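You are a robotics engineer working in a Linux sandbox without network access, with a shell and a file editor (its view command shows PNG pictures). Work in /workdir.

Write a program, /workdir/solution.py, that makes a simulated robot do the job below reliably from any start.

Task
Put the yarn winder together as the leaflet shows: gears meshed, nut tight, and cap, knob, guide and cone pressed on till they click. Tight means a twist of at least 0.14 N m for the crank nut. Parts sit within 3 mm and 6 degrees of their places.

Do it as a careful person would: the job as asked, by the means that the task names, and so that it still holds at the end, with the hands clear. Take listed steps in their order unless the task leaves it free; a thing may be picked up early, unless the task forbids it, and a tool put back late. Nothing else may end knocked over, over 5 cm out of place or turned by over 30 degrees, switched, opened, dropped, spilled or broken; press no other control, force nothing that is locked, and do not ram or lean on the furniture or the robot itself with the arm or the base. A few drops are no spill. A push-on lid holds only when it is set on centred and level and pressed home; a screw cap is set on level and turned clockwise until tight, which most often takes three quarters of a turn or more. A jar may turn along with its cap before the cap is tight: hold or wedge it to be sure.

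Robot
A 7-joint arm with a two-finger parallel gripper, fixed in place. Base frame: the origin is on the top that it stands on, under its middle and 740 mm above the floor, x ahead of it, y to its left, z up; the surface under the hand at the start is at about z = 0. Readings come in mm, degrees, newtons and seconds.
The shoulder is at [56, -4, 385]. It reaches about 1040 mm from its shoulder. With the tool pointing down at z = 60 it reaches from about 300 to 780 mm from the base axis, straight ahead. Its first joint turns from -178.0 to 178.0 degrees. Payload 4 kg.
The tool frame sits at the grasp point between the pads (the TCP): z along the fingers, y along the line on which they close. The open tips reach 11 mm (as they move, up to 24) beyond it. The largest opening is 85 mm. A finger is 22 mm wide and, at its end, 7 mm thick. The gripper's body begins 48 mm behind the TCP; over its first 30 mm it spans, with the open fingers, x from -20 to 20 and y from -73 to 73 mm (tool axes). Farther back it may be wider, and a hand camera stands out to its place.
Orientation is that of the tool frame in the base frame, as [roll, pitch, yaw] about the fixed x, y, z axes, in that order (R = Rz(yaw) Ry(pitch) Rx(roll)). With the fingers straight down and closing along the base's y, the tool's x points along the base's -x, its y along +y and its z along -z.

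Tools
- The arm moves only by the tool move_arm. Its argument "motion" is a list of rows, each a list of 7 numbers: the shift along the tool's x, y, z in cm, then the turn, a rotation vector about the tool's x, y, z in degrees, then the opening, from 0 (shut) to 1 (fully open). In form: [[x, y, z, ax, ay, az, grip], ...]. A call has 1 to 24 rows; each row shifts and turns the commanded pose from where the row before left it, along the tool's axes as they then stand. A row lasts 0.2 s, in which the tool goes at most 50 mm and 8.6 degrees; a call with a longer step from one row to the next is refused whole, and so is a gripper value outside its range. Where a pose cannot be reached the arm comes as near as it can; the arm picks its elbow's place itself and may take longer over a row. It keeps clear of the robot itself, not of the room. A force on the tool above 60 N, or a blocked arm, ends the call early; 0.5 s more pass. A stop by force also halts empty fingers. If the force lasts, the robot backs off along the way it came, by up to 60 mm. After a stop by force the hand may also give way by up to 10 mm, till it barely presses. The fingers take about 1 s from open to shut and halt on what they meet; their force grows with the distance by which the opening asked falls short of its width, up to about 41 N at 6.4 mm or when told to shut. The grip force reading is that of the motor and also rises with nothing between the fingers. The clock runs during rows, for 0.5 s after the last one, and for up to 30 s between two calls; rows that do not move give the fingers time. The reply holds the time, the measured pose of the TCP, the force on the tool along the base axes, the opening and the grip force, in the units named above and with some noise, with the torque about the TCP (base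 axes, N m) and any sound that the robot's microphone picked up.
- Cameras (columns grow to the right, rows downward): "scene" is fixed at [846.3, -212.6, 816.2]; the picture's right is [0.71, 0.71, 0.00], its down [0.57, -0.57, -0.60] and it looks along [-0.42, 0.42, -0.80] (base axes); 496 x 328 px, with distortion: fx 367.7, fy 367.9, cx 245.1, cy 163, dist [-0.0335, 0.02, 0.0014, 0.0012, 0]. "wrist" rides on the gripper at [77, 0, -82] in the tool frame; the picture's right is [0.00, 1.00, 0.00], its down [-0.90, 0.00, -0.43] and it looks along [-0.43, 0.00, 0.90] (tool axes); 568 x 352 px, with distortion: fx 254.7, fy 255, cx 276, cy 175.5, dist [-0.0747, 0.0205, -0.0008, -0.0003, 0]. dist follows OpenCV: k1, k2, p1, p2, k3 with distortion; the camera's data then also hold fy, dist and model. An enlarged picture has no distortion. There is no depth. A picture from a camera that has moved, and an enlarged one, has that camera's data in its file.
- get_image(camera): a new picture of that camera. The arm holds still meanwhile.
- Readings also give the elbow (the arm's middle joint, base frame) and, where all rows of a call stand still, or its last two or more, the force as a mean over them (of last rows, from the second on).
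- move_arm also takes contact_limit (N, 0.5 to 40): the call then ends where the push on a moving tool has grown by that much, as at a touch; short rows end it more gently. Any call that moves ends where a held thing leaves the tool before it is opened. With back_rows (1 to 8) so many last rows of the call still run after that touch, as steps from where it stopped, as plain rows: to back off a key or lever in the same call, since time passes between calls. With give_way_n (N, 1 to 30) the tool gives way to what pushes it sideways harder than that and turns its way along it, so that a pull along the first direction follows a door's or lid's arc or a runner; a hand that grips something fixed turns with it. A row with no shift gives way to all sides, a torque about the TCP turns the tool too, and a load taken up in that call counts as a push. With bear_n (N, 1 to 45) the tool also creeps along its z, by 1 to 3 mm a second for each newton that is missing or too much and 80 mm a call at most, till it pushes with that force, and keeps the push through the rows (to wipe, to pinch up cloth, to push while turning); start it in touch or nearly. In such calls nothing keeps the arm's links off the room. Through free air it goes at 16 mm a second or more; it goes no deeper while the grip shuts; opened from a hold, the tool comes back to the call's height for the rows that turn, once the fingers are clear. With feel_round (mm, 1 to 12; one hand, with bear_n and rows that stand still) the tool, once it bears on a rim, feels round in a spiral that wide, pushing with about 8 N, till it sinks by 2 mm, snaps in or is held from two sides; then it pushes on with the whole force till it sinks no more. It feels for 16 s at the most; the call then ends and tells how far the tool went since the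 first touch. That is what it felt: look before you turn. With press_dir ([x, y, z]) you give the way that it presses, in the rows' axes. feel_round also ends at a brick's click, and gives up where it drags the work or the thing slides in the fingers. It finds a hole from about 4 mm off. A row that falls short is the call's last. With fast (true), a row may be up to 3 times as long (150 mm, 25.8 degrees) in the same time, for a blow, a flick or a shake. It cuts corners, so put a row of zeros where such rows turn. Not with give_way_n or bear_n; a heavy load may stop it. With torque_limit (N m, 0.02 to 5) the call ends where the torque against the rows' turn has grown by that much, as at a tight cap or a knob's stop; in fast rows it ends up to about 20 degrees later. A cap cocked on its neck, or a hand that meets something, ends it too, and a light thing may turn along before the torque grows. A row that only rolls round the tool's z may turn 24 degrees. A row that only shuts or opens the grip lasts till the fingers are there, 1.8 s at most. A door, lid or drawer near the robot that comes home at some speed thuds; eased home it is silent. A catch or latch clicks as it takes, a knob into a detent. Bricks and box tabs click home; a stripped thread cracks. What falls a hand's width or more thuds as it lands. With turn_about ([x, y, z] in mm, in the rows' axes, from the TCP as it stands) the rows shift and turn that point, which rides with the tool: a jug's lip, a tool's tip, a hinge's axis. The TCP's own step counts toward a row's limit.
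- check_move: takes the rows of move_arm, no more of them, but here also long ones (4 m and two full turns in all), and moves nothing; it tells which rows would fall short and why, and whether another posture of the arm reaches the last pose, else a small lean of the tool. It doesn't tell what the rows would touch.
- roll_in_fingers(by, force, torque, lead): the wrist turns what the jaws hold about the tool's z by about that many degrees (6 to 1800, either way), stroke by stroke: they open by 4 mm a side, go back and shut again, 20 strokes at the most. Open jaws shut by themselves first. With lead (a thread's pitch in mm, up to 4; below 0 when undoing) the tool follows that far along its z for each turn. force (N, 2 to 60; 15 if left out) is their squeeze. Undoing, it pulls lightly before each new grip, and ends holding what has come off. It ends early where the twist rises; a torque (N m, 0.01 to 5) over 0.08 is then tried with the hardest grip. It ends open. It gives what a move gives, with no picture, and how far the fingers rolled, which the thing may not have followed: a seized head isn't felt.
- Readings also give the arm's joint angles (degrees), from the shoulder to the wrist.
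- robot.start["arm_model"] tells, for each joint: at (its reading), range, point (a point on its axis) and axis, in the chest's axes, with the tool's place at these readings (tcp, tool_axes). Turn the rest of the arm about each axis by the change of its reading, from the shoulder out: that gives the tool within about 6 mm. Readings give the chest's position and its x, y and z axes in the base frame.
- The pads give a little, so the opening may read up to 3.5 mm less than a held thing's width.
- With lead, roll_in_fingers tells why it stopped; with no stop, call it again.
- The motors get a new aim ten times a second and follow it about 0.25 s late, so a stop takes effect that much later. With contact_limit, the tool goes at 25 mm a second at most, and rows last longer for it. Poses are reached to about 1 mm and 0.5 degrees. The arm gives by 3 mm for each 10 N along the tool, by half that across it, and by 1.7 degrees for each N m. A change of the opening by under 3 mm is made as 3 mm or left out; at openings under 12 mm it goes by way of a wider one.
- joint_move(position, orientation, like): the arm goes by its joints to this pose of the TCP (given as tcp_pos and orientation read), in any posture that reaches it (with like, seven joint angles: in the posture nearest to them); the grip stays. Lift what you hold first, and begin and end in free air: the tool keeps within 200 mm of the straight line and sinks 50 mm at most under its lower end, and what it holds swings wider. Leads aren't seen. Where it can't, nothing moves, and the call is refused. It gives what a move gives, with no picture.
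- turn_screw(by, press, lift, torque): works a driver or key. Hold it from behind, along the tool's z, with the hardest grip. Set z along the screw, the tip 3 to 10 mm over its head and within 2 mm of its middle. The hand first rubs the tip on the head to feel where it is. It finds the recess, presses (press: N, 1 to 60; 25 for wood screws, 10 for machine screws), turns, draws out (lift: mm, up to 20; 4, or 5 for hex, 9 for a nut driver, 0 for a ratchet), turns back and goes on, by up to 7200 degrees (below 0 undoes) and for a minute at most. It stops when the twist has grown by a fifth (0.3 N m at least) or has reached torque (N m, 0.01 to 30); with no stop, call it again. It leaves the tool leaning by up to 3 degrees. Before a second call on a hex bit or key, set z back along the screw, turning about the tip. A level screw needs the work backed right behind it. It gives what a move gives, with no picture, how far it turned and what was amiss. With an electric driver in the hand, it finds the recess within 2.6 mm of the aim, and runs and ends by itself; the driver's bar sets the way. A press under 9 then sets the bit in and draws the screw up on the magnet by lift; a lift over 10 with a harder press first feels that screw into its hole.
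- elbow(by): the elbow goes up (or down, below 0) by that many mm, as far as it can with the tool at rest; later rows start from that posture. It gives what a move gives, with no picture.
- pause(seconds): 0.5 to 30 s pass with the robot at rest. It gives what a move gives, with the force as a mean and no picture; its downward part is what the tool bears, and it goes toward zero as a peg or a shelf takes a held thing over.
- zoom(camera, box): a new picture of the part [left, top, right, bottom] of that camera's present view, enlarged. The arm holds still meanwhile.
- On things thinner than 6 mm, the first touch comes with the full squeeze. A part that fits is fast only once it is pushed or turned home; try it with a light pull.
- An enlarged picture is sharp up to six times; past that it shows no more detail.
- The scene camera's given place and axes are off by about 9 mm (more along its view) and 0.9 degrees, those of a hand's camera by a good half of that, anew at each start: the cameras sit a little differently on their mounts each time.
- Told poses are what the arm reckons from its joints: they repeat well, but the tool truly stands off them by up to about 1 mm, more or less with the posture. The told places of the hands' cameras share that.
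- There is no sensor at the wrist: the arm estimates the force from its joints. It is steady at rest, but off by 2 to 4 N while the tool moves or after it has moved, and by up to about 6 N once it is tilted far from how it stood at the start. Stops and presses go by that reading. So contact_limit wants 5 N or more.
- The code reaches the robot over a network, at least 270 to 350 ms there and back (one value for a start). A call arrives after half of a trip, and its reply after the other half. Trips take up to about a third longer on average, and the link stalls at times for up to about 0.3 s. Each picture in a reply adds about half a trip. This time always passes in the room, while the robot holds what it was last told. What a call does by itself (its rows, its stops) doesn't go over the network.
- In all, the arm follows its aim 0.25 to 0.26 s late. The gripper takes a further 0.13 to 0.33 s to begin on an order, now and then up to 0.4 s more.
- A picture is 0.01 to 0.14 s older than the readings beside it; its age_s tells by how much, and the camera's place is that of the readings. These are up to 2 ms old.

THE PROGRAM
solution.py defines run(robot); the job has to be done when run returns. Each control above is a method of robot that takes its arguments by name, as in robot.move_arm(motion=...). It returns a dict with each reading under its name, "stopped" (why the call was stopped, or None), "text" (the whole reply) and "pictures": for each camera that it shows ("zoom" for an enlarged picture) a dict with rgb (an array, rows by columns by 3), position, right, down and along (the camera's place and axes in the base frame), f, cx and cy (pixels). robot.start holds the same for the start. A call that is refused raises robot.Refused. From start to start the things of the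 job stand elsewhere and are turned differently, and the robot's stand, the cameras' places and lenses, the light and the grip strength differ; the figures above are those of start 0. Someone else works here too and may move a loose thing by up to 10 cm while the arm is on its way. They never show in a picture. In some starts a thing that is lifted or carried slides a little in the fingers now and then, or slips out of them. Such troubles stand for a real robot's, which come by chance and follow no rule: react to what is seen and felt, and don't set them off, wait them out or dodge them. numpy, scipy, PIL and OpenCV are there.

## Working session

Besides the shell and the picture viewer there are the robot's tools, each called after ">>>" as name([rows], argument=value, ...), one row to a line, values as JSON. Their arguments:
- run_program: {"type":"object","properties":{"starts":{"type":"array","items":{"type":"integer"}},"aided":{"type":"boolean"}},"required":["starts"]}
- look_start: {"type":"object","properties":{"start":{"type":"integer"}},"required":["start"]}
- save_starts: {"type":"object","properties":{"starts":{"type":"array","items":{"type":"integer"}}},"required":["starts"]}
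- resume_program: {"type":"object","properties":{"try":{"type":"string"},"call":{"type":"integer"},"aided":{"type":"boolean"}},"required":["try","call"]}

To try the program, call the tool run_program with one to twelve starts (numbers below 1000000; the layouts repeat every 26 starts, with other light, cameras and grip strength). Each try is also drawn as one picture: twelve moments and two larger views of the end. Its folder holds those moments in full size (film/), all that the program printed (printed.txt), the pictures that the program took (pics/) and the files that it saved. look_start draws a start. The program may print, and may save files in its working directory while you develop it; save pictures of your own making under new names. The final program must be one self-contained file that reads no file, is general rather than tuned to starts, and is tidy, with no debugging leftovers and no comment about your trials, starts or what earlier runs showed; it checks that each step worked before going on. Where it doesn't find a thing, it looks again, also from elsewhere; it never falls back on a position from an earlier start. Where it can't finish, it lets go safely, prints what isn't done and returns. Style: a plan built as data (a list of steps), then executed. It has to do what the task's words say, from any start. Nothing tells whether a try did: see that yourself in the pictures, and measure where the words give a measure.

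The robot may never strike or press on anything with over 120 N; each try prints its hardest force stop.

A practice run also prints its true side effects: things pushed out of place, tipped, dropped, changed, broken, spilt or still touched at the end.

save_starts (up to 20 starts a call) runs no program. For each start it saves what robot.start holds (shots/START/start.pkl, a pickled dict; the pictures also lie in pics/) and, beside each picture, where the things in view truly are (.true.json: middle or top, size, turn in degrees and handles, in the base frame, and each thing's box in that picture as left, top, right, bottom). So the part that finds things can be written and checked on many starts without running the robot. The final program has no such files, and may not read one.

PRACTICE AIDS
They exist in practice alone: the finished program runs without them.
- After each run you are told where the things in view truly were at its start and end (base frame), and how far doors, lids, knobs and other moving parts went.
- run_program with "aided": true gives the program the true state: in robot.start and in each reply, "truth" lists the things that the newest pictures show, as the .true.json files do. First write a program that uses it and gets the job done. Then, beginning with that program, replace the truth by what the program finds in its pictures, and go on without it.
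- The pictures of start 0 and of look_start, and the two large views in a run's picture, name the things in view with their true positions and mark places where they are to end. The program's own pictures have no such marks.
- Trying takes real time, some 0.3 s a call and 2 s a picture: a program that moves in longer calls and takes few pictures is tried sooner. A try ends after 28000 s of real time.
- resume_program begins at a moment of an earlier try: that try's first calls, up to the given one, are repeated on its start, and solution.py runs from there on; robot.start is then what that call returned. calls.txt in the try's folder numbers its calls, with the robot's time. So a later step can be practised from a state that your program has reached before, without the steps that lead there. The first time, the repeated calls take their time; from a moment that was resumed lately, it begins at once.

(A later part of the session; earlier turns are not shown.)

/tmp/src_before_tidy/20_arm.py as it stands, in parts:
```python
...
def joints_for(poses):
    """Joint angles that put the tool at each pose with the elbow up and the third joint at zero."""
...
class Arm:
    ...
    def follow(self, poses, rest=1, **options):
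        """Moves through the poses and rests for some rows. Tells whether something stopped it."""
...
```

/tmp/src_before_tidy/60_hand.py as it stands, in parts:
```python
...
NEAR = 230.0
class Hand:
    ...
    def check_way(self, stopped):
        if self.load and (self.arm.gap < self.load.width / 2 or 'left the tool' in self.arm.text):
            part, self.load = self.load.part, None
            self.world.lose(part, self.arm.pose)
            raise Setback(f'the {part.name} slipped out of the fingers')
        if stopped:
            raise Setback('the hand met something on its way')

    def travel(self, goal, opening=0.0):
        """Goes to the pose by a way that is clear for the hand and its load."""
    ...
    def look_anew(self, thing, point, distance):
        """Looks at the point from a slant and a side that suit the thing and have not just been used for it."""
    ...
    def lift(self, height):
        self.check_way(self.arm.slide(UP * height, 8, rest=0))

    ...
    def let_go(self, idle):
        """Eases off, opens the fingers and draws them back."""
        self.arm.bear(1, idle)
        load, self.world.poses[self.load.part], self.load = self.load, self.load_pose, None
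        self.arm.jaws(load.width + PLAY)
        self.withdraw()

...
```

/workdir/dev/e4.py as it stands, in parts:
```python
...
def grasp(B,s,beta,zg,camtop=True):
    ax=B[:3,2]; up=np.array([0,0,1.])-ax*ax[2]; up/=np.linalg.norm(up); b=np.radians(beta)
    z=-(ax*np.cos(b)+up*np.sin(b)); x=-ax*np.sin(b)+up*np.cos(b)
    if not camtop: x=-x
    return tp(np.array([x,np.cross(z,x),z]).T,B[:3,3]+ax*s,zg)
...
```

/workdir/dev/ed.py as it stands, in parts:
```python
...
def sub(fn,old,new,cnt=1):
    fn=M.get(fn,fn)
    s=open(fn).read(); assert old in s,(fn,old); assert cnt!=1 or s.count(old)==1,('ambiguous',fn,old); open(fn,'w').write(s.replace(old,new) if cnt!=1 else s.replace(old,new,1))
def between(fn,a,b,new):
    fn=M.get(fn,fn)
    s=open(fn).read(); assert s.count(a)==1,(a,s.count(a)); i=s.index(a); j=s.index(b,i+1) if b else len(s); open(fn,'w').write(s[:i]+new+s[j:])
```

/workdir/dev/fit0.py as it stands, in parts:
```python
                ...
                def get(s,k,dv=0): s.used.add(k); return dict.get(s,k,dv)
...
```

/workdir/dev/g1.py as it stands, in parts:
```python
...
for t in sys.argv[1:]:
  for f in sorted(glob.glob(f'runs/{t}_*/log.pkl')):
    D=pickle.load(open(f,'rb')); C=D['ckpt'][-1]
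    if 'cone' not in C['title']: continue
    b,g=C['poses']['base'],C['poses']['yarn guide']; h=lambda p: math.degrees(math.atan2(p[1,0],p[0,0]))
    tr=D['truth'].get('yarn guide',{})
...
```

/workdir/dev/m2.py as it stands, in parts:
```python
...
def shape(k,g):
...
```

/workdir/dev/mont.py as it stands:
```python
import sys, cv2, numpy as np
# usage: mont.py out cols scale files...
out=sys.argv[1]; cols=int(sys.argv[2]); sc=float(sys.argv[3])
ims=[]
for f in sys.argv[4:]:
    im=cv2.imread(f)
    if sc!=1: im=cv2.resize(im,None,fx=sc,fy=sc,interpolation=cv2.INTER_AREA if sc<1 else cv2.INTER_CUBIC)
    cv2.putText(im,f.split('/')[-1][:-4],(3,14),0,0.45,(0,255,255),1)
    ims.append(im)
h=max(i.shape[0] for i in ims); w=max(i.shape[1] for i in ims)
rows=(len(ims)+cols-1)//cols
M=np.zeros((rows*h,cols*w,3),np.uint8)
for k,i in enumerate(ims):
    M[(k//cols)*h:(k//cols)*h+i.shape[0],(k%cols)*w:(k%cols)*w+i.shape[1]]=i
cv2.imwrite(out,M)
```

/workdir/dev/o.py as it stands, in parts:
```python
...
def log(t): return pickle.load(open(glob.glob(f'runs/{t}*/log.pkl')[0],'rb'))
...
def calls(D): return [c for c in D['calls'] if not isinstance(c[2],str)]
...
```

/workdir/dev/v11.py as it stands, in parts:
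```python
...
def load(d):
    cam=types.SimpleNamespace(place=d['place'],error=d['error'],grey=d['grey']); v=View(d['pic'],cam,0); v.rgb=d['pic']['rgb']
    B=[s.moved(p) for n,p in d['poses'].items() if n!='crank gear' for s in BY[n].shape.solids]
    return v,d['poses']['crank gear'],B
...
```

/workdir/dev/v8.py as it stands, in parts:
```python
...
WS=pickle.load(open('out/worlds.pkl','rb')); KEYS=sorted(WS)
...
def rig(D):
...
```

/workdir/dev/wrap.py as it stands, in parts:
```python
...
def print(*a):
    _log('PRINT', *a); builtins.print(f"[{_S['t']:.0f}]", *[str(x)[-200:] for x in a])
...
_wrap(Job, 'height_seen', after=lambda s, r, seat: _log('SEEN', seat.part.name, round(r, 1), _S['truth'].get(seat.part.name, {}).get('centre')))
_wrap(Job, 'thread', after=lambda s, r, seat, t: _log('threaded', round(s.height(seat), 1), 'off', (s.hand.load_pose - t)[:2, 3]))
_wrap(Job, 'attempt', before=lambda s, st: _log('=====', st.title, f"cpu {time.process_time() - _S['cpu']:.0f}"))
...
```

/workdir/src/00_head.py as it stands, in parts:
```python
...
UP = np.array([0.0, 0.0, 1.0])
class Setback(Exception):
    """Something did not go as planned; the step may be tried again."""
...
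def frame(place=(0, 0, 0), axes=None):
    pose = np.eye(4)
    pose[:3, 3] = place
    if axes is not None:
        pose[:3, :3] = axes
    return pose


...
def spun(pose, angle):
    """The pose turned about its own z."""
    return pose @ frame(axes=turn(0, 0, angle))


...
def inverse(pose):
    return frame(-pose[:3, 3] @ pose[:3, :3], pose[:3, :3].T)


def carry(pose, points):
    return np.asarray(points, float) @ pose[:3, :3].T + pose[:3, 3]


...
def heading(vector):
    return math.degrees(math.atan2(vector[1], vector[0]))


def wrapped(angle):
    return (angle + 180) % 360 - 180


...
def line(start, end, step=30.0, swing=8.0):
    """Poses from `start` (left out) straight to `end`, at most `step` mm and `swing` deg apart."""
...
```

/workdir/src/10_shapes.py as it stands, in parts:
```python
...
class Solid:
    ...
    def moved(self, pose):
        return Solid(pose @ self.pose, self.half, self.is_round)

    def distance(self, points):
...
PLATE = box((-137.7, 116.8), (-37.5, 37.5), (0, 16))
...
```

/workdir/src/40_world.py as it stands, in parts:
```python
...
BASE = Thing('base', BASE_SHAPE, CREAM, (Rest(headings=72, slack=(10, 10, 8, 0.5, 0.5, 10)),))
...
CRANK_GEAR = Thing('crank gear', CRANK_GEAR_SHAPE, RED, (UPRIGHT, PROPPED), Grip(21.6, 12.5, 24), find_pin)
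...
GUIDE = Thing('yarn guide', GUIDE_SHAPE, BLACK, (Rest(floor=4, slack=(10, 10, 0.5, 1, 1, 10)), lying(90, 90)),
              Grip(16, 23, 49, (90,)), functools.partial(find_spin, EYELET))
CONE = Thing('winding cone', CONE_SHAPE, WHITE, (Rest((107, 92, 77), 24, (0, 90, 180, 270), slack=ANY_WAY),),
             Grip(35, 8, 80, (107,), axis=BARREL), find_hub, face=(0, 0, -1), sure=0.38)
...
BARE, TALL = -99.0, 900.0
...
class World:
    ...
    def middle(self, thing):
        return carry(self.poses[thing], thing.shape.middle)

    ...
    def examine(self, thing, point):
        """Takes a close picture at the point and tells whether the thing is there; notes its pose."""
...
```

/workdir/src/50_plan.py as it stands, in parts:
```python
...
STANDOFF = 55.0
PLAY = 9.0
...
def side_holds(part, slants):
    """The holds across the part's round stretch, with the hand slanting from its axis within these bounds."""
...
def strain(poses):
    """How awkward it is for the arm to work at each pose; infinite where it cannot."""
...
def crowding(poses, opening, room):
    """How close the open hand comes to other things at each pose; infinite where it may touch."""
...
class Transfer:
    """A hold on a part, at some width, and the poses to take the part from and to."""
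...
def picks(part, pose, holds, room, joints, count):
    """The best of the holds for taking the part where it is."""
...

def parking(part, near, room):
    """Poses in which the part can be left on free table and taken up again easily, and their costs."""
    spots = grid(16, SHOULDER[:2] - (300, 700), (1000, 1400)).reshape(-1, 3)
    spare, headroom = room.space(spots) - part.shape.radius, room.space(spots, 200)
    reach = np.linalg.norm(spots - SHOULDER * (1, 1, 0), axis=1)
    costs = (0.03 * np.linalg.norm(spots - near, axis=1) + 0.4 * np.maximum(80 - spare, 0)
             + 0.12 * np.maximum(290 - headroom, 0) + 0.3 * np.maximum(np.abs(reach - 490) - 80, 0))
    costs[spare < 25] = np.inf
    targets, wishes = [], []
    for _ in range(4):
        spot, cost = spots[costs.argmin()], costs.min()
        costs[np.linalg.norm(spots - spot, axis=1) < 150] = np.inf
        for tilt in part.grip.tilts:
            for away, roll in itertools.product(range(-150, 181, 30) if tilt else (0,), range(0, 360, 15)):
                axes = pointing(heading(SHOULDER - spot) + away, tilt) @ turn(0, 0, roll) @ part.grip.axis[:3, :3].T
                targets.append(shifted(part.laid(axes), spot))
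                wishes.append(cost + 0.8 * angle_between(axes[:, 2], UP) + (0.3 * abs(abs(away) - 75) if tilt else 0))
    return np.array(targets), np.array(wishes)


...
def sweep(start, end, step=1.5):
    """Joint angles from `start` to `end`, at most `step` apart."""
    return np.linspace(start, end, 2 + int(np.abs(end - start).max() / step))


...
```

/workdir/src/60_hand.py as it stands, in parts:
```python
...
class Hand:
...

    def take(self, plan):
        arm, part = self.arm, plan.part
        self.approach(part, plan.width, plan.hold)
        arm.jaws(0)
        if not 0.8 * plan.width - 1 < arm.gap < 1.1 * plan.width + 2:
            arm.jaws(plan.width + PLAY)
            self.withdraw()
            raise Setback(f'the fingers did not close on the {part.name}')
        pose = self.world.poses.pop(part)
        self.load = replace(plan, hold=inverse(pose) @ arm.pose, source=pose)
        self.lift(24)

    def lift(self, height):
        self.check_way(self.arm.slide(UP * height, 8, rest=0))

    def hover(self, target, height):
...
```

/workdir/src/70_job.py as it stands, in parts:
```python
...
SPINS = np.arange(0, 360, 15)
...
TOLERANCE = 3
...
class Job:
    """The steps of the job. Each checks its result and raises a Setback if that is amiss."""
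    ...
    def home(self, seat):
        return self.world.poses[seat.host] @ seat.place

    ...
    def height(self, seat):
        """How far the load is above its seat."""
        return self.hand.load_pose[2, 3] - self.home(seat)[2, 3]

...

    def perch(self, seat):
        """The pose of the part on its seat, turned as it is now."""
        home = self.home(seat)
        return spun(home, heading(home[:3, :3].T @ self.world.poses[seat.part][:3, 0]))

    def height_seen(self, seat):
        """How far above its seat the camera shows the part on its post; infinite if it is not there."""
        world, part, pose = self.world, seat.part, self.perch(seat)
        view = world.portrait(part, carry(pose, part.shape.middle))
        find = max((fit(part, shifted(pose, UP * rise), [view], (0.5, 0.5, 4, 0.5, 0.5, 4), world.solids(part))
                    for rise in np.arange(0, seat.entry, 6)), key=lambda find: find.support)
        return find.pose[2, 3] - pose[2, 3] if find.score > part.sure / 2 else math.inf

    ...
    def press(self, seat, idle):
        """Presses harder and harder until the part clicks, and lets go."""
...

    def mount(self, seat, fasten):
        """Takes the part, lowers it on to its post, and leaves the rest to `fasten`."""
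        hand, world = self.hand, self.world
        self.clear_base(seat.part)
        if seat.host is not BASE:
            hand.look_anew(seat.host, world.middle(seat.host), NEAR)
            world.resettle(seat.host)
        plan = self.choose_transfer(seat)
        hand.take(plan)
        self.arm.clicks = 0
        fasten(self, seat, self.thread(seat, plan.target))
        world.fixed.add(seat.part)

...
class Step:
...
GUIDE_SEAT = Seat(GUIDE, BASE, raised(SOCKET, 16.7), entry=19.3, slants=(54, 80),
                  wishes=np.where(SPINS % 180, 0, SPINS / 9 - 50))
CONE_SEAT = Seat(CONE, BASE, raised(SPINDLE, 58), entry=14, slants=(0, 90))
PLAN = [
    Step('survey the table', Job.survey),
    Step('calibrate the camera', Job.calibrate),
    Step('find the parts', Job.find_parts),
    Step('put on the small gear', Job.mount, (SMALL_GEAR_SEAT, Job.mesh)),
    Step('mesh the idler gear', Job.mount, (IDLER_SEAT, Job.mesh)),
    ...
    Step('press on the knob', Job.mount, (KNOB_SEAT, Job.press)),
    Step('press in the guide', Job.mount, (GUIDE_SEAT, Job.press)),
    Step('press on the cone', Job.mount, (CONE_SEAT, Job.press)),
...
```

```bash
cd /workdir && ls runs | head -30 | tr '\n' ' '; ls pics start0/pics; ls runs/001*/pics runs/002*/pics runs/003*/pics 2>/dev/null | head -60; ls out | grep -v cache | tr '\n' ' '
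```

```text
002_start1 004_start0 005_start1 006_start1 007_start1 008_start1 009_start1 010_start0 010_start13 010_start21 010_start8 011_start0 011_start21 012_start21 013_start52 013_start53 013_start54 013_start55 013_start56 013_start57 013_start58 013_start59 013_start60 013_start61 013_start62 013_start63 014_start65 014_start66 014_start67 014_start68 pics:

start0/pics:
000_scene.json
000_scene.png
000_wrist.json
000_wrist.png
runs/002_start1/pics:
000_scene.json
000_scene.png
000_wrist.json
000_wrist.png
G.pkl G2.pkl G3.pkl a.png a319.png a323.png b.png bases.pkl drift.npy drift.pkl early.pkl elb.pkl guides.pkl m.png m2.png m3.png nuts.pkl pins.pkl s1.txt s2.txt sheet0.png sheet12.png sheet16.png sheet20.png sheet24.png sheet4.png sheet8.png v8.txt worlds.pkl 
```

View /workdir/runs/035_start189/film.png

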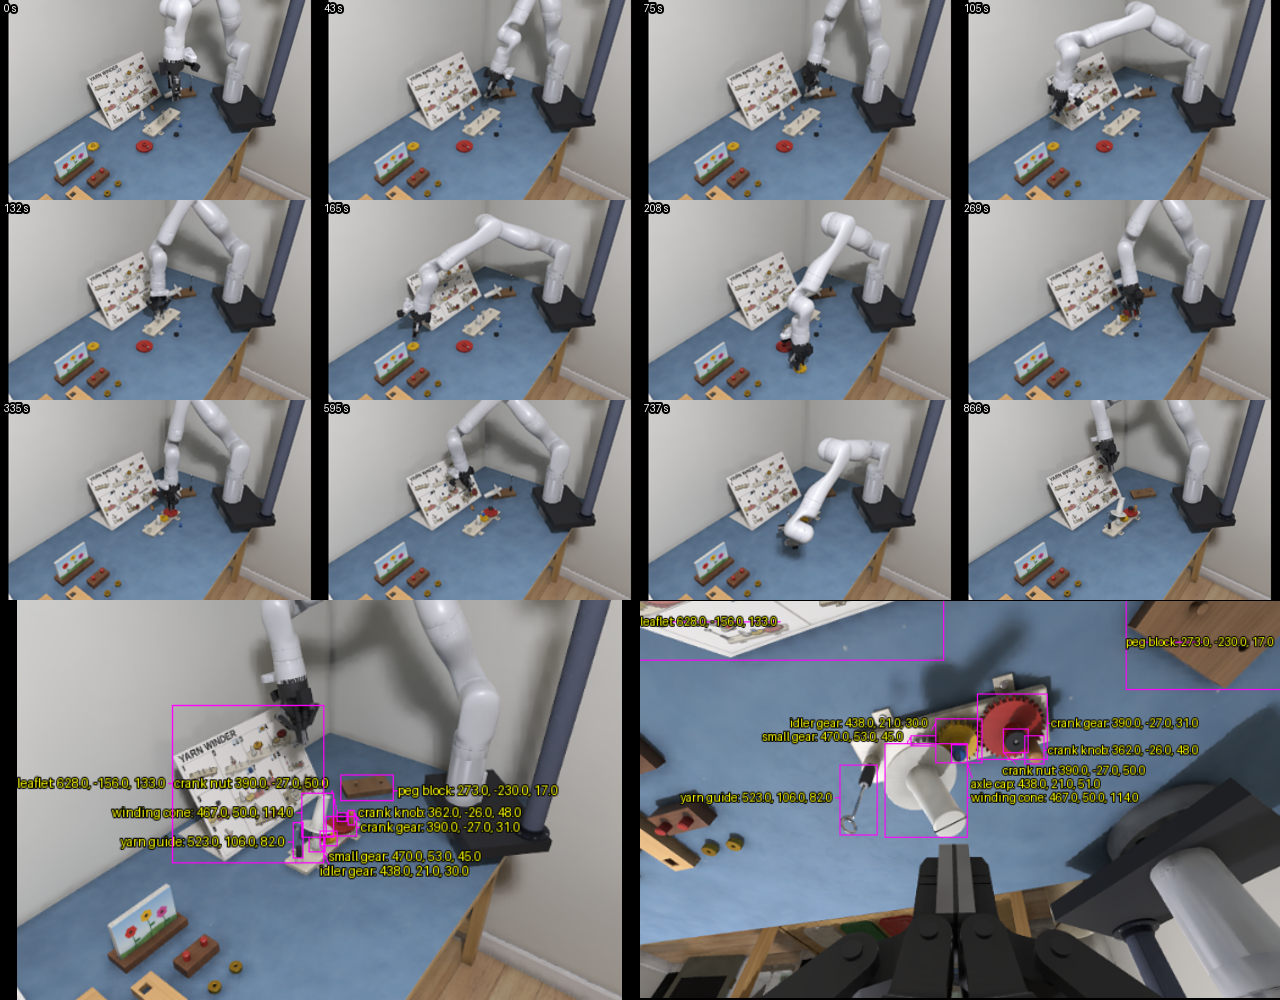

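```bash
cd /workdir && for d in runs/002_start1 runs/004_start0 runs/005_start1 runs/006_start1; do echo $d; ls $d $d/pics | tr '\n' ' ' | cut -c1-600; echo; done; ls /workdir/runs | wc -l
```

```text
runs/002_start1
runs/002_start1: pics  runs/002_start1/pics: 000_scene.json 000_scene.png 000_wrist.json 000_wrist.png 

runs/004_start0
runs/004_start0: calls.txt film film.png pics printed.txt solution.py  runs/004_start0/pics: 000_scene.json 000_scene.png 000_wrist.json 000_wrist.png 001_zoom.json 001_zoom.png 002_zoom.json 002_zoom.png 003_zoom.json 003_zoom.png 004_zoom.json 004_zoom.png 005_zoom.json 005_zoom.png 006_zoom.json 006_zoom.png 009_wrist.json 009_wrist.png 

runs/005_start1
runs/005_start1: calls.txt film film.png pics printed.txt solution.py  runs/005_start1/pics: 000_scene.json 000_scene.png 000_wrist.json 000_wrist.png 006_zoom.json 006_zoom.png 011_zoom.json 011_zoom.png 016_zoom.json 016_zoom.png 021_zoom.json 021_zoom.png 026_zoom.json 026_zoom.png 031_zoom.json 031_zoom.png 

runs/006_start1
runs/006_start1: calls.txt film film.png log.pkl pics printed.txt solution.py  runs/006_start1/pics: 000_scene.json 000_scene.png 000_wrist.json 000_wrist.png 005_zoom.json 005_zoom.png 010_zoom.json 010_zoom.png 015_zoom.json 015_zoom.png 020_zoom.json 020_zoom.png 025_zoom.json 025_zoom.png 030_zoom.json 030_zoom.png 035_zoom.json 035_zoom.png 040_zoom.json 040_zoom.png 045_zoom.json 045_zoom.png 050_zoom.json 050_zoom.png 055_zoom.json 055_zoom.png 060_zoom.json 060_zoom.png 065_zoom.json 065_zoom.png 066_zoom.json 066_zoom.png 067_zoom.json 067_zoom.png 068_zoom.json 068_zoom.png 069_zoom.

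137
```

```bash
cd /workdir && python3 dev/mont.py out/a.png 3 1 runs/004_start0/pics/00[1-6]_zoom.png; python3 -c "
import cv2; print(cv2.imread('out/a.png').shape)"
```

```text
(648, 1488, 3)
```

View /workdir/out/a.png

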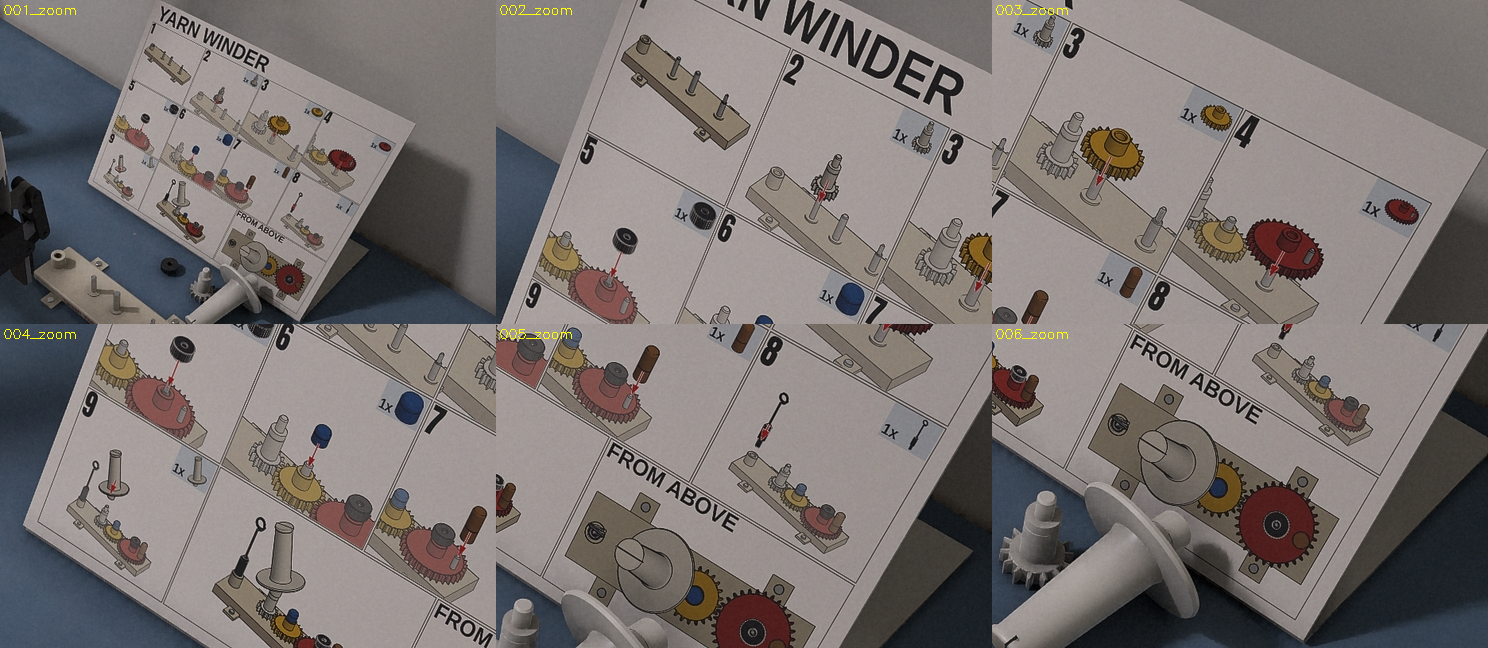

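```bash
cd /workdir && cat > dev/g2.py <<'E'
import sys; sys.path.insert(0,'dev')
from o import *
for t in sys.argv[1:]:
  for f in sorted(glob.glob(f'runs/{t}_*/log.pkl')):
    D=pickle.load(open(f,'rb')); C=calls(D); out=[]
    for n,nm,pose,score,err in D['fits']:
        if nm=='yarn guide' and pose is not None and score>.3:
            tr=[t for c in C[:n] for t in c[2].get('truth') or [] if t['name']==nm]
            if tr: out.append(f"{wrapped(heading(pose[:3,0])-tr[-1]['turn']):.0f}"+('L' if pose[2,2]<.5 else ''))
    L=open(f.replace('.pkl','.txt')).read().split('===== press in the guide')[-1].split('=====')[0]
    print(f.split('/')[1],out,[l.split('threaded')[1] for l in L.split('\n') if 'threaded' in l])
E
python3 -c "
import pickle;D=pickle.load(open('runs/035_start190/log.pkl','rb'));print(D['truth']['yarn guide'])"; python3 dev/g2.py 033 035 031
```

```text
{'name': 'yarn guide', 'centre': [255.0, 294.0, 82.0], 'size': [22.0, 17.0, 131.0], 'yaw': 140.0, 'tilt': 0, 'foot_top_z': [16.0, 147.0]}Traceback (most recent call last):
  File "/workdir/dev/g2.py", line 9, in <module>
    if tr: out.append(f"{wrapped(heading(pose[:3,0])-tr[-1]['turn']):.0f}"+('L' if pose[2,2]<.5 else ''))
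                                                     ~~~~~~^^^^^^^^
KeyError: 'turn'
```

```bash
cd /workdir && sed -i "s/\['turn'\]/['yaw']/" dev/g2.py && python3 dev/g2.py 033 035 031; awk '/===== press in the guide/,/===== press on the cone/' runs/035_start190/log.txt | cut -c1-200 | tail -60
```

```text
033_start164 ['-5', '1', '1'] [' 0.5 off [-0.8 -0.2]']
033_start165 ['2', '-2', '-2'] [' 0.0 off [ 1.8 -0.1]']
033_start166 ['-0', '2', '2'] [' 0.3 off [-0.   0.8]']
033_start168 ['180', '2', '2'] [' 0.3 off [ 1.7 -0.8]']
033_start169 ['-0', '2', '2'] [' 14.6 off [ 1.1 -1.6]']
033_start170 ['2', '-8', '-8'] [' 0.7 off [-1.  1.]']
033_start172 ['1', '3', '3'] [' 0.7 off [0.6 0.4]']
033_start173 ['-2', '-0', '-0'] [' 2.0 off [-0.3 -0.7]']
033_start174 ['1'] []
033_start175 ['2', '-0', '-0'] [' 1.1 off [ 2.  -1.9]']
033_start176 ['-0', '2'] [' 0.7 off [-0.1 -0.1]']
033_start178 ['1', '1', '1'] [' 1.2 off [ 2.1 -0.4]']
035_start188 ['-1', '-1', '-0'] [' 0.7 off [-0.8  1.2]']
035_start189 ['5', '2'] [' 0.1 off [ 0.  -0.6]']
035_start190 ['-6', '2', '2', '-179L', '1L', '3L'] [' 1.9 off [-0.2  2.6]']
035_start191 ['0', '-2', '-2'] [' 0.7 off [3.5 0.7]']
035_start192 ['-4'] []
035_start206 ['-172', '2', '2'] [' 0.5 off [-0.2 -1.5]']
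031_start137 ['2', '2', '2'] [' 0.8 off [-0.4 -0.2]']
031_start138 ['-0', '2', '2'] [' 0.3 off [6.7 1.3]']
031_start141 ['-0', '2', '1'] [' 1.3 off [4.4 0.4]']
031_start142 ['2', '-0', '-0'] [' 0.1 off [3.8 0.2]']
031_start151 ['-1', '-2', '-2'] [' 0.5 off [0.9 0.2]']
031_start152 ['4', '4', '4'] [' -0.2 off [1.2 0.1]']
031_start153 ['-0', '2', '2'] [' 0.7 off [ 1.3 -1.7]']
031_start154 ['166', '2', '2'] [' 1.1 off [0.2 0.4]']
031_start156 ['1'] []
031_start159 ['1', '-1', '-1'] [' 0.7 off [ 1.9 -3. ]']
031_start160 ['2', '2', '2'] [' 0.4 off [ 7.2 -2. ]']
031_start163 ['2', '4', '4'] [' 0.6 off [ 0.4 -0. ]']
[ 762.3 #302] ===== press in the guide cpu 61
[ 762.3 #302] inspect yarn guide
[ 762.3 #302] look for yarn guide [710.6 327.2  69.7] 230.0
[ 765.7 #303]     joint 0  [691.9 326.7 209.6] tilt 15 F [-1.   0.5 -1.7] g 25.5 [ 30  56  -2  56  11  56 144] 
[ 767.6 #304]     move_ 2  [691.8 326.6 209.6] tilt 15 F [-0.8  0.2 -1.6] g 0.0  
[ 767.6 #305] recognise yarn guide [710.6 327.2  69.7] s=0.60 sup=55 at [709.2 325.6  69.6] tilt 2.0 err [-1.8 -0.4  0.6] ttilt 0
[ 767.6 #306] TAKE yarn guide cost 4 width 16 tilts 56 54 to [254.6 294.9  16.7] hold [-13.2   0.   50.2]
[ 773.0 #307]     joint 0  [647.2 513.2 189.1] tilt 36 F [-1.7 -1.1 -1.3] g 0.0 [ 36  56  -4  70 -17  20 103] 
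[ 776.0 #308]     joint 0  [651.4 504.6 181.2] tilt 50 F [-2.4 -0.4 -1.4] g 0.0 [ 45  55   0  85 -52 -14  66] 
[ 778.8 #309]     joint 0  [601.  312.1 164.8] tilt 56 F [0.6 0.8 0.2] g 0.0 [ 53  56   1  99 -87 -49  30] 
[ 780.6 #310]     joint 0  [653.6 341.3  84.6] tilt 56 F [-0.9  1.1 -1.4] g 0.0 [ 50  69   1  84 -87 -48  33] 
[ 782.3 #311]     move_ 2  [653.4 341.5  84.7] tilt 56 F [-0.8  1.3 -1.5] g 24.8  
[ 782.3 #312] measure yarn guide s=0.53 sup=46 at [709.9 326.4  69.6] tilt 2.4 err [-1.1  0.4  0.6] ttilt 0 moved [0.73, 0.79, -0.01] [-1.  -0.4 -0.2]
[ 784.3 #313]     move_ 2  [665.8 339.5  75.6] tilt 57 F [-1.8 -2.1 -1.6] g 24.8  
[ 786.7 #314]     move_ 8 {'contact_limit': 9} [698.2 329.5  53.5] tilt 57 F [-2.6 -2.  -1.1] g 24.8  
[ 788.4 #315]     move_ 1  [697.9 329.8  53.6] tilt 57 F [-2.4 -1.9 -0.9] g 16.0  
[ 789.8 #316]     move_ 3  [698.4 329.8  77.9] tilt 57 F [-0.5 -1.3 -2.2] g 16.0  
[ 791.1 #317]     move_ 2  [698.1 329.9 103. ] tilt 57 F [-1.8 -1.4 -1.9] g 16.0  
[ 791.1 #317] REFUSED joint_move was refused: it found no way there; nothing moved
[ 793.9 #318]     joint 0  [659.2 398.6 124. ] tilt 52 F [ 0.4 -1.7 -0.5] g 16.0 [ 49  62   2  88 -74 -35  61] 
[ 796.0 #319]     joint 0  [584.8 446.1 134.7] tilt 46 F [-0.3  0.2 -1.9] g 16.0 [ 49  55  -1  98 -58 -26  83] 
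[ 798.0 #320]     joint 0  [486.8 456.5 136.2] tilt 37 F [-0.8 -1.2 -0.2] g 16.0 [ 53  48   1 108 -41 -14 100] 
[ 802.4 #321]     joint 0  [210.  243.7 151.7] tilt 0 F [-0.5  0.3 -0.8] g 16.0 [ 55  27  -4 135   5  18 161] 
[ 805.6 #322]     joint 0  [211.6 174.5 114.3] tilt 32 F [ 0.3 -0.7  0. ] g 16.0 [ 79  44  -2 133  46  36 163] 
[ 808.1 #323]     joint 0  [249.7 244.9 110.3] tilt 48 F [-2.1  0.1 -2.5] g 0.0 [ 94  54  -1 131  74  47 169] ['stopped: the held thing left the tool; the commanded pose is now the measured one']
[ 808.1 #323] PRINT press in the guide: the yarn guide slipped out of the fingers
[ 808.1 #323] inspect yarn guide
[ 808.1 #323] look for yarn guide [249.7 244.9   0. ] 340
[ 813.0 #324]     joint 0  [267.8 248.3 163.7] tilt 39 F [-1.1  0.6 -1.7] g 0.0 [ 81  42   2 117  39  53  97] 
[ 817.8 #325]     joint 0  [249.7 319.2 234.5] tilt 15 F [ 0.9 -0.7 -1.6] g 0.0 [ 64  30   0 103   8  61  21] 
[ 819.1 #326]     move_ 2  [249.7 319.2 234.5] tilt 15 F [ 0.8 -0.8 -1.7] g 0.0  
[ 819.1 #328] recognise yarn guide [267.5 224.4  38.5] s=0.40 sup=31 at [294.9 182.4   8. ] tilt 89.5 err [ 1.9  2.4 -1. ] ttilt 90
[ 819.1 #328] look for yarn guide [294.9 182.4   8. ] 230.0
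[ 824.1 #329]     joint 0  [313.9 182.7 147.8] tilt 15 F [ 1.1  0.7 -0.6] g 0.0 [ 28  35   0 119 -11  40 -19] 
[ 825.4 #330]     move_ 2  [313.9 182.8 147.7] tilt 15 F [ 1.1  0.1 -0.1] g 0.0  
[ 825.4 #331] recognise yarn guide [294.9 182.4   8. ] s=0.38 sup=27 at [293.1 181.6   7.9] tilt 89.2 err [ 0.1  1.6 -1.1] ttilt 90
[ 825.4 #332] TAKE yarn guide cost 53 width 16 tilts 26 63 to [254.6 294.9  16.7] hold [ 5.6 20.9 43.8]
[ 830.1 #333]     joint 0  [292.3 177.6  78.5] tilt 26 F [-1.5  1.9 -1.3] g 0.0 [ 13  48  -1 128 -52  29  -2] 
[ 832.0 #334]     move_ 2  [292.3 177.6  78.6] tilt 26 F [-1.4  1.9 -1.3] g 24.8  
[ 832.0 #335] measure yarn guide s=0.32 sup=16 at [294.4 180.8   7.7] tilt 87.6 err [ 1.4  0.8 -1.3] ttilt 90 moved [1.37, -0.81, -0.15] [-1.  -1.2  1.2]
[ 833.8 #336]     move_ 2  [287.4 181.8  64.5] tilt 25 F [0.6 0.9 0.8] g 24.8  
[ 836.2 #337]     move_ 8 {'contact_limit': 9} [276.2 193.8  28.7] tilt 25 F [-0.4  3.   1. ] g 24.8  
[ 837.8 #338]     move_ 1  [276.3 193.9  28.7] tilt 25 F [-0.4  3.   1.1] g 16.0  
[ 839.2 #339]     move_ 3  [276.2 193.9  52.5] tilt 25 F [ 0.3 -1.1 -1.8] g 16.0  
[ 842.4 #340]     joint 0  [320.9 232.9  97.1] tilt 12 F [-0.8  0.9  0. ] g 16.0 [ 31  41   0 124 -34  22 -37] 
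[ 847.1 #341]     joint 0  [216.4 230.8  82.8] tilt 43 F [-1.4 -0.8 -0.3] g 16.0 [ 16  55   0 128 -61  41 -96] 
[ 851.3 #342]     joint 0  [260.7 273.6 100.5] tilt 63 F [-3.9  0.1 -2. ] g 16.0 [   1   70    0  133  -88   60 -154] 
[ 852.5 #343]     move_ 2  [260.2 273.8  94.7] tilt 63 F [-0.3 -1.3 -1.9] g 16.0  
[ 853.8 #344]     move_ 2  [260.3 273.7  87.1] tilt 63 F [ 1.5 -2.4 -3.2] g 16.0  
[ 855.7 #345]     move_ 12 {'contact_limit': 8} [260.4 274.6  80. ] tilt 63 F [-1.6  1.1  0. ] g 15.5  ['stopped in row 5: the force on the tool changed by as much as was asked; the commanded pose now
[ 866.6 #346]     move_ 3 {'bear_n': 10, 'feel_round': 4} [260.  276.4  62.7] tilt 63 F [-0.8 -0.4  0.6] g 15.5  ['the tool went since the first touch: [-0.5, 2.0, 0.3]', 'stopped in row 3: it sank an
[ 866.6 #346] threaded 1.9 off [-0.2  2.6]
[ 868.3 #347]     move_ 4  [260.  276.5  62.6] tilt 63 F [ 0.1 -4.7  5.1] g 15.5  
[ 870.0 #348]     move_ 4  [260.  276.3  62.2] tilt 63 F [ 0.1 -5.8  9.1] g 15.5  
[ 871.6 #349]     move_ 4  [260.  276.3  60.9] tilt 64 F [ 0.1 -6.2 10.1] g 15.5  ['heard: snap']
[ 871.6 #349] let go at [254.3 297.9  17.1] in base [-120.7    3.    17.1]
[ 873.2 #350]     move_ 4  [259.9 276.3  60.9] tilt 64 F [ 1.2 -2.   4.7] g 15.5  
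[ 875.1 #351]     move_ 1  [259.6 276.6  60.9] tilt 63 F [-0.5 -0.5 -1.9] g 24.5  
[ 877.3 #352]     move_ 7  [271.6 229.   83.1] tilt 63 F [-2.   0.5 -3.3] g 24.8  
[ 877.3 #352] ===== press on the cone cpu 66
```

```bash
cd /workdir && cp -r src /tmp/src_before_align && python3 - <<'E'
import sys; sys.path.insert(0,'dev')
from ed import *
sub('P','''def parking(part, near, room):''','''def swivel(part, pose, angle, holds, room):
    """The transfer that turns the part where it stands by as much of the angle as the hand can sweep."""
    if not len(holds.poses):
        raise Setback(f'there is no way to turn the {part.name}')
    shares = np.linspace(0, 1, 11)
    targets = np.array([spun(pose, np.clip(angle, -150, 150) * share) for share in shares])
    poses = (targets @ holds.poses[:, None]).reshape(-1, 4, 4)
    costs = strain(poses)
    costs[np.isfinite(costs)] += crowding(poses[np.isfinite(costs)], holds.width + PLAY, room)
    costs, joints = costs.reshape(-1, len(shares)), joints_for(poses).reshape(-1, len(shares), 7)
    costs[:, 1:][np.abs(np.diff(joints, axis=1)).max(2) > 45] = np.inf
    costs = holds.costs[:, None] + np.maximum.accumulate(costs, 1) + 200 * (1 - shares)
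    hold, target = divmod(costs.argmin(), len(shares))
    return Transfer(part, holds.width, holds.poses[hold], pose, targets[target], costs.min())


def parking(part, near, room):''')
sub('N','''    def take(self, plan):
        arm, part = self.arm, plan.part''','''    def grasp(self, plan):
        arm, part = self.arm, plan.part''')
sub('N','''hold=inverse(pose) @ arm.pose, source=pose)
        self.lift(24)
''','''hold=inverse(pose) @ arm.pose, source=pose)

    def take(self, plan):
        self.grasp(plan)
        self.lift(24)
''')
between('J','    def perch(self, seat):','    def height_seen','''    def misturn(self, seat, pose):
        """The angle by which a part in this pose is turned from how its seat lies."""
        return heading(self.home(seat)[:3, :3].T @ pose[:3, 0])

    def perch(self, seat):
        """The pose of the part on its seat, turned as it is now."""
        return spun(self.home(seat), self.misturn(seat, self.world.poses[seat.part]))

''')
sub('J','''    def mount(self, seat, fasten):''','''    def align(self, seat, idle):
        """Turns the part in its socket, with new grips if need be, until it faces as in the leaflet; presses it in."""
        hand, arm, world, part = self.hand, self.arm, self.world, seat.part
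        for grips in range(4):
            is_right = abs(self.misturn(seat, hand.load_pose)) < 4 and (grips or part not in world.fallen)
            if is_right or arm.clicks or self.height(seat) > TOLERANCE:
                break
            hand.let_go(idle)
            world.poses[part] = self.perch(seat)
            hand.look_anew(part, world.middle(part), NEAR)
            world.examine(part, world.middle(part))
            pose, room = self.perch(seat), world.room(part)
            holds = picks(part, pose, side_holds(part, seat.slants), room, arm.joints, 200)
            plan = swivel(part, pose, -self.misturn(seat, pose), holds, room)
            world.poses[part] = pose
            hand.grasp(plan)
            idle = arm.force
            arm.follow([stage @ inverse(pose) @ arm.aim for stage in line(pose, plan.target, swing=3)])
            hand.check_way(False)
        self.press(seat, idle)

    def mount(self, seat, fasten):''')
sub('J',"wishes=np.where(SPINS % 180, 0, SPINS / 9 - 50))","wishes=np.where(SPINS, 0.1 * np.abs(wrapped(SPINS)), -50))")
sub('J',"Step('press in the guide', Job.mount, (GUIDE_SEAT, Job.press))","Step('press in the guide', Job.mount, (GUIDE_SEAT, Job.align))")
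E
cat dev/ed.py; cat dev/v8.py; sed -n '/def misturn/,/def check_seated/p' src/70_job.py
```

```text
M={'H':'src/00_head.py','S':'src/10_shapes.py','A':'src/20_arm.py','V':'src/30_vision.py','W':'src/40_world.py','P':'src/50_plan.py','N':'src/60_hand.py','J':'src/70_job.py','D':'dev/wrap.py'}
def sub(fn,old,new,cnt=1):
    fn=M.get(fn,fn)
    s=open(fn).read(); assert old in s,(fn,old); assert cnt!=1 or s.count(old)==1,('ambiguous',fn,old); open(fn,'w').write(s.replace(old,new) if cnt!=1 else s.replace(old,new,1))
def between(fn,a,b,new):
    fn=M.get(fn,fn)
    s=open(fn).read(); assert s.count(a)==1,(a,s.count(a)); i=s.index(a); j=s.index(b,i+1) if b else len(s); open(fn,'w').write(s[:i]+new+s[j:])
# synthetic layouts, offline: v8.py FROM TO  | v8.py seed,seed,
exec(open('dev/o.py').read())
import os
def tl(p): return round(angle_between(p[:3,2],-UP))
if not os.path.exists('out/worlds.pkl'):
    WS={}
    for f in sorted(glob.glob('runs/02[234]_*/log.pkl')):
        D=pickle.load(open(f,'rb')); C=[c for c in D['ckpt'] if 'small gear' in c['title']]
        if C and len(C[0]['poses'])==11: WS[int(f.split('start')[1].split('/')[0])%26]=dict(start=D['start'],ckpt=C[:1])
    pickle.dump(WS,open('out/worlds.pkl','wb'))
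WS=pickle.load(open('out/worlds.pkl','rb')); KEYS=sorted(WS)
REL={t:[inverse(w['ckpt'][0]['poses']['base'])@w['ckpt'][0]['poses'][t.name] for w in WS.values()] for t in LOOSE}
def rig(D):
    J=job_at(D,''); W=J.world; H=J.hand; A=J.arm; A.aim=A.pose; J.stat=dict(t=0,n=0,cpu=0); J.out=[]
    def swing(pose,joints): J.stat['t']+=1.5+np.abs(joints-A.joints).max()/19; J.stat['n']+=1; A.pose=A.aim=pose; A.joints=joints; return False
    def go(*poses): A.pose=A.aim=poses[-1]; A.joints=joints_for(A.pose)[0]; return False
    A.swing,A.go=swing,go; A.text=''; A.gap=99
    H.inspect=lambda t:H.look_anew(t,W.middle(t),NEAR)
    def take(p):
        J.out.append(f"{p.part.name.split()[-1][:4]}:{'R' if p.target[2,3]<10 or p.target[2,2]<.9 else ''}{p.cost:.0f}({tl(W.poses[p.part]@p.hold)},{tl(p.target@p.hold)}{'E' if p.width==40 else ''})")
        g=W.poses[p.part]@p.hold; H.travel(g@frame(-UP*STANDOFF)); A.pose=A.aim=shifted(g,UP*24); A.joints=joints_for(A.pose)[0]; H.load=p; del W.poses[p.part]
    def put(t,h=24):
        H.travel(shifted(t,UP*h)@H.load.hold); W.poses[H.load.part]=t; A.pose=A.aim=t@H.load.hold@frame(-UP*STANDOFF); A.joints=joints_for(A.pose)[0]; H.load=None
    H.take=take; H.put_down=put
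    return J
def scatter(seed):
    rng=np.random.default_rng(seed); J=rig(WS[KEYS[seed%len(KEYS)]]); W=J.world; B=W.poses[BASE]
    L=carry(inverse(B),W.ground); inside=(L[...,0]>-330)&(L[...,0]<480)&(L[...,1]>-330)&(L[...,1]<215)
    W.unknown[inside&(W.unknown<140)]=BARE
    keep=[BLOCK,GUIDE]+([CONE] if rng.uniform()<.25 else [])
    for t in LOOSE:
        if t not in keep: del W.poses[t]
    for t in LOOSE:
        if t in keep: continue
        room=W.room()
        for _ in range(999):
            r=REL[t][rng.integers(len(REL[t]))]; m=carry(r,t.shape.middle)*(1,1,0)
            p=B@frame(m+rng.normal(0,35,3)*(1,1,0),turn(0,0,rng.uniform(0,360)))@shifted(r,-m); pts=carry(p,t.shape.cloud)[::5]
            if length((p[:3,3]-SHOULDER)[:2])<900 and length((p[:3,3]-SHOULDER)[:2])>230 and (cv2.dilate(room.heights,np.ones((9,9),np.uint8))[room.cells(pts)]<0).all(): break
        W.poses[t]=p
    return J
def mount(J,seat):
    J.clear_base(seat.part); T=J.choose_transfer(seat); J.hand.take(T); J.hand.put_down(T.target,seat.entry+15)
def one(seed):
    J=scatter(seed); W=J.world; t0=time.time()
    for st in PLAN:
        if st.action is not Job.mount: continue
        seat=st.arguments[0]; th=seat.part
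        for k in range(3):
            J.setbacks=k
            try: mount(J,seat); break
            except Setback as e:
                J.out.append(f'FAIL{k}[{e}]'); W.snags.append(J.hand.goal)
                if J.hand.load: W.poses[J.hand.load.part]=J.hand.load.source; J.hand.load=None
                if k==2 and len(sys.argv)==2: cv2.imwrite('out/a.png',hmap(W.room())); print(W.middle(th),J.arm.joints); return ' '.join(J.out)
        else: W.poses[th]=J.home(seat)
        W.fixed.add(th)
    return f"{seed} {' '.join(o for o in J.out if not o.endswith('(0,0)'))} | t{J.stat['t']:.0f} {time.time()-t0:.0f}s"
if __name__=='__main__':
    from multiprocessing import Pool
    with Pool(2) as p:
        for s in p.imap(one,range(int(sys.argv[1]),int(sys.argv[2])) if len(sys.argv)>2 else eval(sys.argv[1])): print(s,flush=True)
    def misturn(self, seat, pose):
        """The angle by which a part in this pose is turned from how its seat lies."""
        return heading(self.home(seat)[:3, :3].T @ pose[:3, 0])

    def perch(self, seat):
        """The pose of the part on its seat, turned as it is now."""
        return spun(self.home(seat), self.misturn(seat, self.world.poses[seat.part]))

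    def height_seen(self, seat):
        """How far above its seat the camera shows the part on its post; infinite if it is not there."""
        world, part, pose = self.world, seat.part, self.perch(seat)
        view = world.portrait(part, carry(pose, part.shape.middle))
        find = max((fit(part, shifted(pose, UP * rise), [view], (0.5, 0.5, 4, 0.5, 0.5, 4), world.solids(part))
                    for rise in np.arange(0, seat.entry, 6)), key=lambda find: find.support)
        return find.pose[2, 3] - pose[2, 3] if find.score > part.sure / 2 else math.inf

    def check_seated(self, seat):
```

```bash
cd /workdir && cat > dev/v13.py <<'E'
# swivel planning on all layouts
exec(open('dev/v8.py').read().split("if __name__")[0])
SEATS=[st.arguments[0] for st in PLAN if st.action is Job.mount]
def one(key):
    out=[]; t0=time.time()
    for mis in (180,-120,45,6):
        J=rig(WS[key]); W=J.world; seat=GUIDE_SEAT; W.unknown[np.linalg.norm(W.ground-W.middle(BASE),axis=-1)<170]=BARE
        if PLATE.moved(W.poses[BASE]).distance(carry(W.poses[CONE],CONE.shape.cloud)*(1,1,0)).min()<8: del W.poses[CONE]
        for s in SEATS[:6]: W.poses[s.part]=spun(J.home(s),-45 if s.part is CRANK_GEAR else 0); W.fixed.add(s.part)
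        W.poses[GUIDE]=spun(J.home(seat),mis); seq=[]
        for g in range(4):
            pose,room=J.perch(seat),W.room(GUIDE)
            if abs(J.misturn(seat,pose))<4: break
            holds=picks(GUIDE,pose,side_holds(GUIDE,seat.slants),room,J.arm.joints,200)
            plan=swivel(GUIDE,pose,-J.misturn(seat,pose),holds,room)
            J.hand.look_anew(GUIDE,W.middle(GUIDE),NEAR); J.hand.travel(pose@plan.hold@frame(-UP*STANDOFF))
            A=J.arm; A.pose=A.aim=plan.target@plan.hold@frame(-UP*STANDOFF); A.joints=joints_for(A.pose)[0]
            W.poses[GUIDE]=plan.target; seq.append(f'{J.misturn(seat,plan.target):.0f}(c{plan.cost:.0f})')
        out.append(f"{mis}:"+','.join(seq))
    return f'{key} '+'  '.join(out)+f' {time.time()-t0:.0f}s'
from multiprocessing import Pool
with Pool(2) as p:
    for s in p.imap(one,KEYS): print(s,flush=True)
E
export OMP_NUM_THREADS=1; timeout 570 python3 dev/v13.py
```

```text
0 180:135(c223),94(c221),47(c181),-0(c81)  -120:-72(c198),-22(c133),0(c71)  45:-0(c83)  6:-0(c53) 12s
1 180:165(c236),150(c229),135(c229),94(c211)  -120:-96(c216),-67(c193),-27(c153),0(c65)  45:4(c104),-0(c43)  6:0(c43) 15s
2 180:150(c212),120(c210),84(c195),34(c149)  -120:-96(c194),-77(c196),-46(c156),-14(c98)  45:4(c74),-0(c33)  6:-0(c28) 14s
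3 180:150(c218),120(c216),96(c216),77(c203)  -120:-72(c196),-22(c132),0(c51)  45:13(c118),0(c37)  6:0(c35) 12s
4 180:135(c203),94(c200),38(c150),0(c57)  -120:-72(c183),-22(c124),-0(c47)  45:-0(c63)  6:0(c29) 16s
5 180:165(c236),150(c231),135(c231),122(c231)  -120:-108(c229),-86(c229),-60(c208),-36(c191)  45:18(c158),-0(c69)  6:-0(c49) 19s
6 180:135(c223),81(c201),24(c142),0(c79)  -120:-72(c194),-22(c131),-0(c61)  45:0(c83)  6:-0(c50) 12s
7 180:120(c177),60(c154),0(c54)  -120:-60(c159),0(c57)  45:0(c52)  6:0(c37) 9s
8 180:150(c243),120(c240),84(c220),42(c183)  -120:-84(c224),-50(c201),-10(c116),-0(c63)  45:9(c124),-0(c54)  6:-0(c51) 15s
9 180:135(c204),81(c183),24(c134),-0(c43)  -120:-72(c183),-22(c124),-0(c47)  45:-0(c64)  6:0(c29) 14s
10 180:165(c225),150(c223),135(c223),122(c223)  -120:-96(c206),-77(c212),-46(c190),-18(c133)  45:27(c181),-0(c54)  6:-0(c41) 16s
11 180:165(c226),150(c223),135(c223),108(c217)  -120:-96(c207),-77(c214),-46(c179),-18(c125)  45:18(c135),0(c53)  6:-0(c42) 16s
12 180:135(c202),94(c199),38(c148),-0(c59)  -120:-72(c182),-22(c123),0(c54)  45:0(c62)  6:0(c28) 11s
13 180:165(c231),150(c229),135(c229),108(c210)  -120:-72(c193),-22(c131),-0(c52)  45:18(c132),-0(c50)  6:-0(c48) 12s
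14 180:150(c242),120(c240),84(c220),34(c161)  -120:-84(c222),-42(c172),0(c72)  45:4(c102),0(c54)  6:-0(c51) 11s
15 180:150(c214),120(c211),84(c191),50(c172)  -120:-96(c196),-58(c160),-29(c138),-0(c37)  45:4(c93),0(c40)  6:0(c29) 13s
16 180:150(c213),120(c209),96(c209),77(c209)  -120:-72(c195),-22(c132),-0(c51)  45:9(c106),-0(c35)  6:0(c35) 13s
17 180:150(c213),120(c210),84(c190),50(c169)  -120:-96(c212),-58(c171),-12(c92),-0(c49)  45:4(c73),-0(c49)  6:0(c52) 15s
18 180:150(c212),120(c209),84(c198),34(c158)  -120:-84(c191),-42(c152),-0(c48)  45:5(c76),-0(c25)  6:-0(c31) 14s
19 180:165(c232),135(c221),94(c210),57(c189)  -120:-72(c192),-7(c92),0(c48)  45:4(c95),-0(c44)  6:0(c41) 14s
20 180:150(c213),120(c210),96(c210),58(c181)  -120:-84(c192),-42(c174),-0(c77)  45:4(c99),-0(c43)  6:0(c40) 12s
21 180:120(c174),60(c154),0(c54)  -120:-60(c155),-0(c56)  45:-0(c50)  6:0(c34) 8s
22 180:165(c221),150(c218),135(c218),122(c218)  -120:-72(c196),-22(c132),0(c51)  45:13(c123),0(c37)  6:-0(c36) 11s
23 180:165(c232),150(c229),135(c229),108(c209)  -120:-84(c224),-42(c176),0(c78)  45:4(c103),-0(c54)  6:-0(c52) 10s
24 180:120(c180),60(c158),0(c58)  -120:-60(c155),-0(c54)  45:-0(c52)  6:-0(c49) 10s
25 180:165(c239),150(c231),135(c231),122(c231)  -120:-84(c223),-42(c172),0(c72)  45:4(c102),-0(c54)  6:-0(c50) 13s
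```

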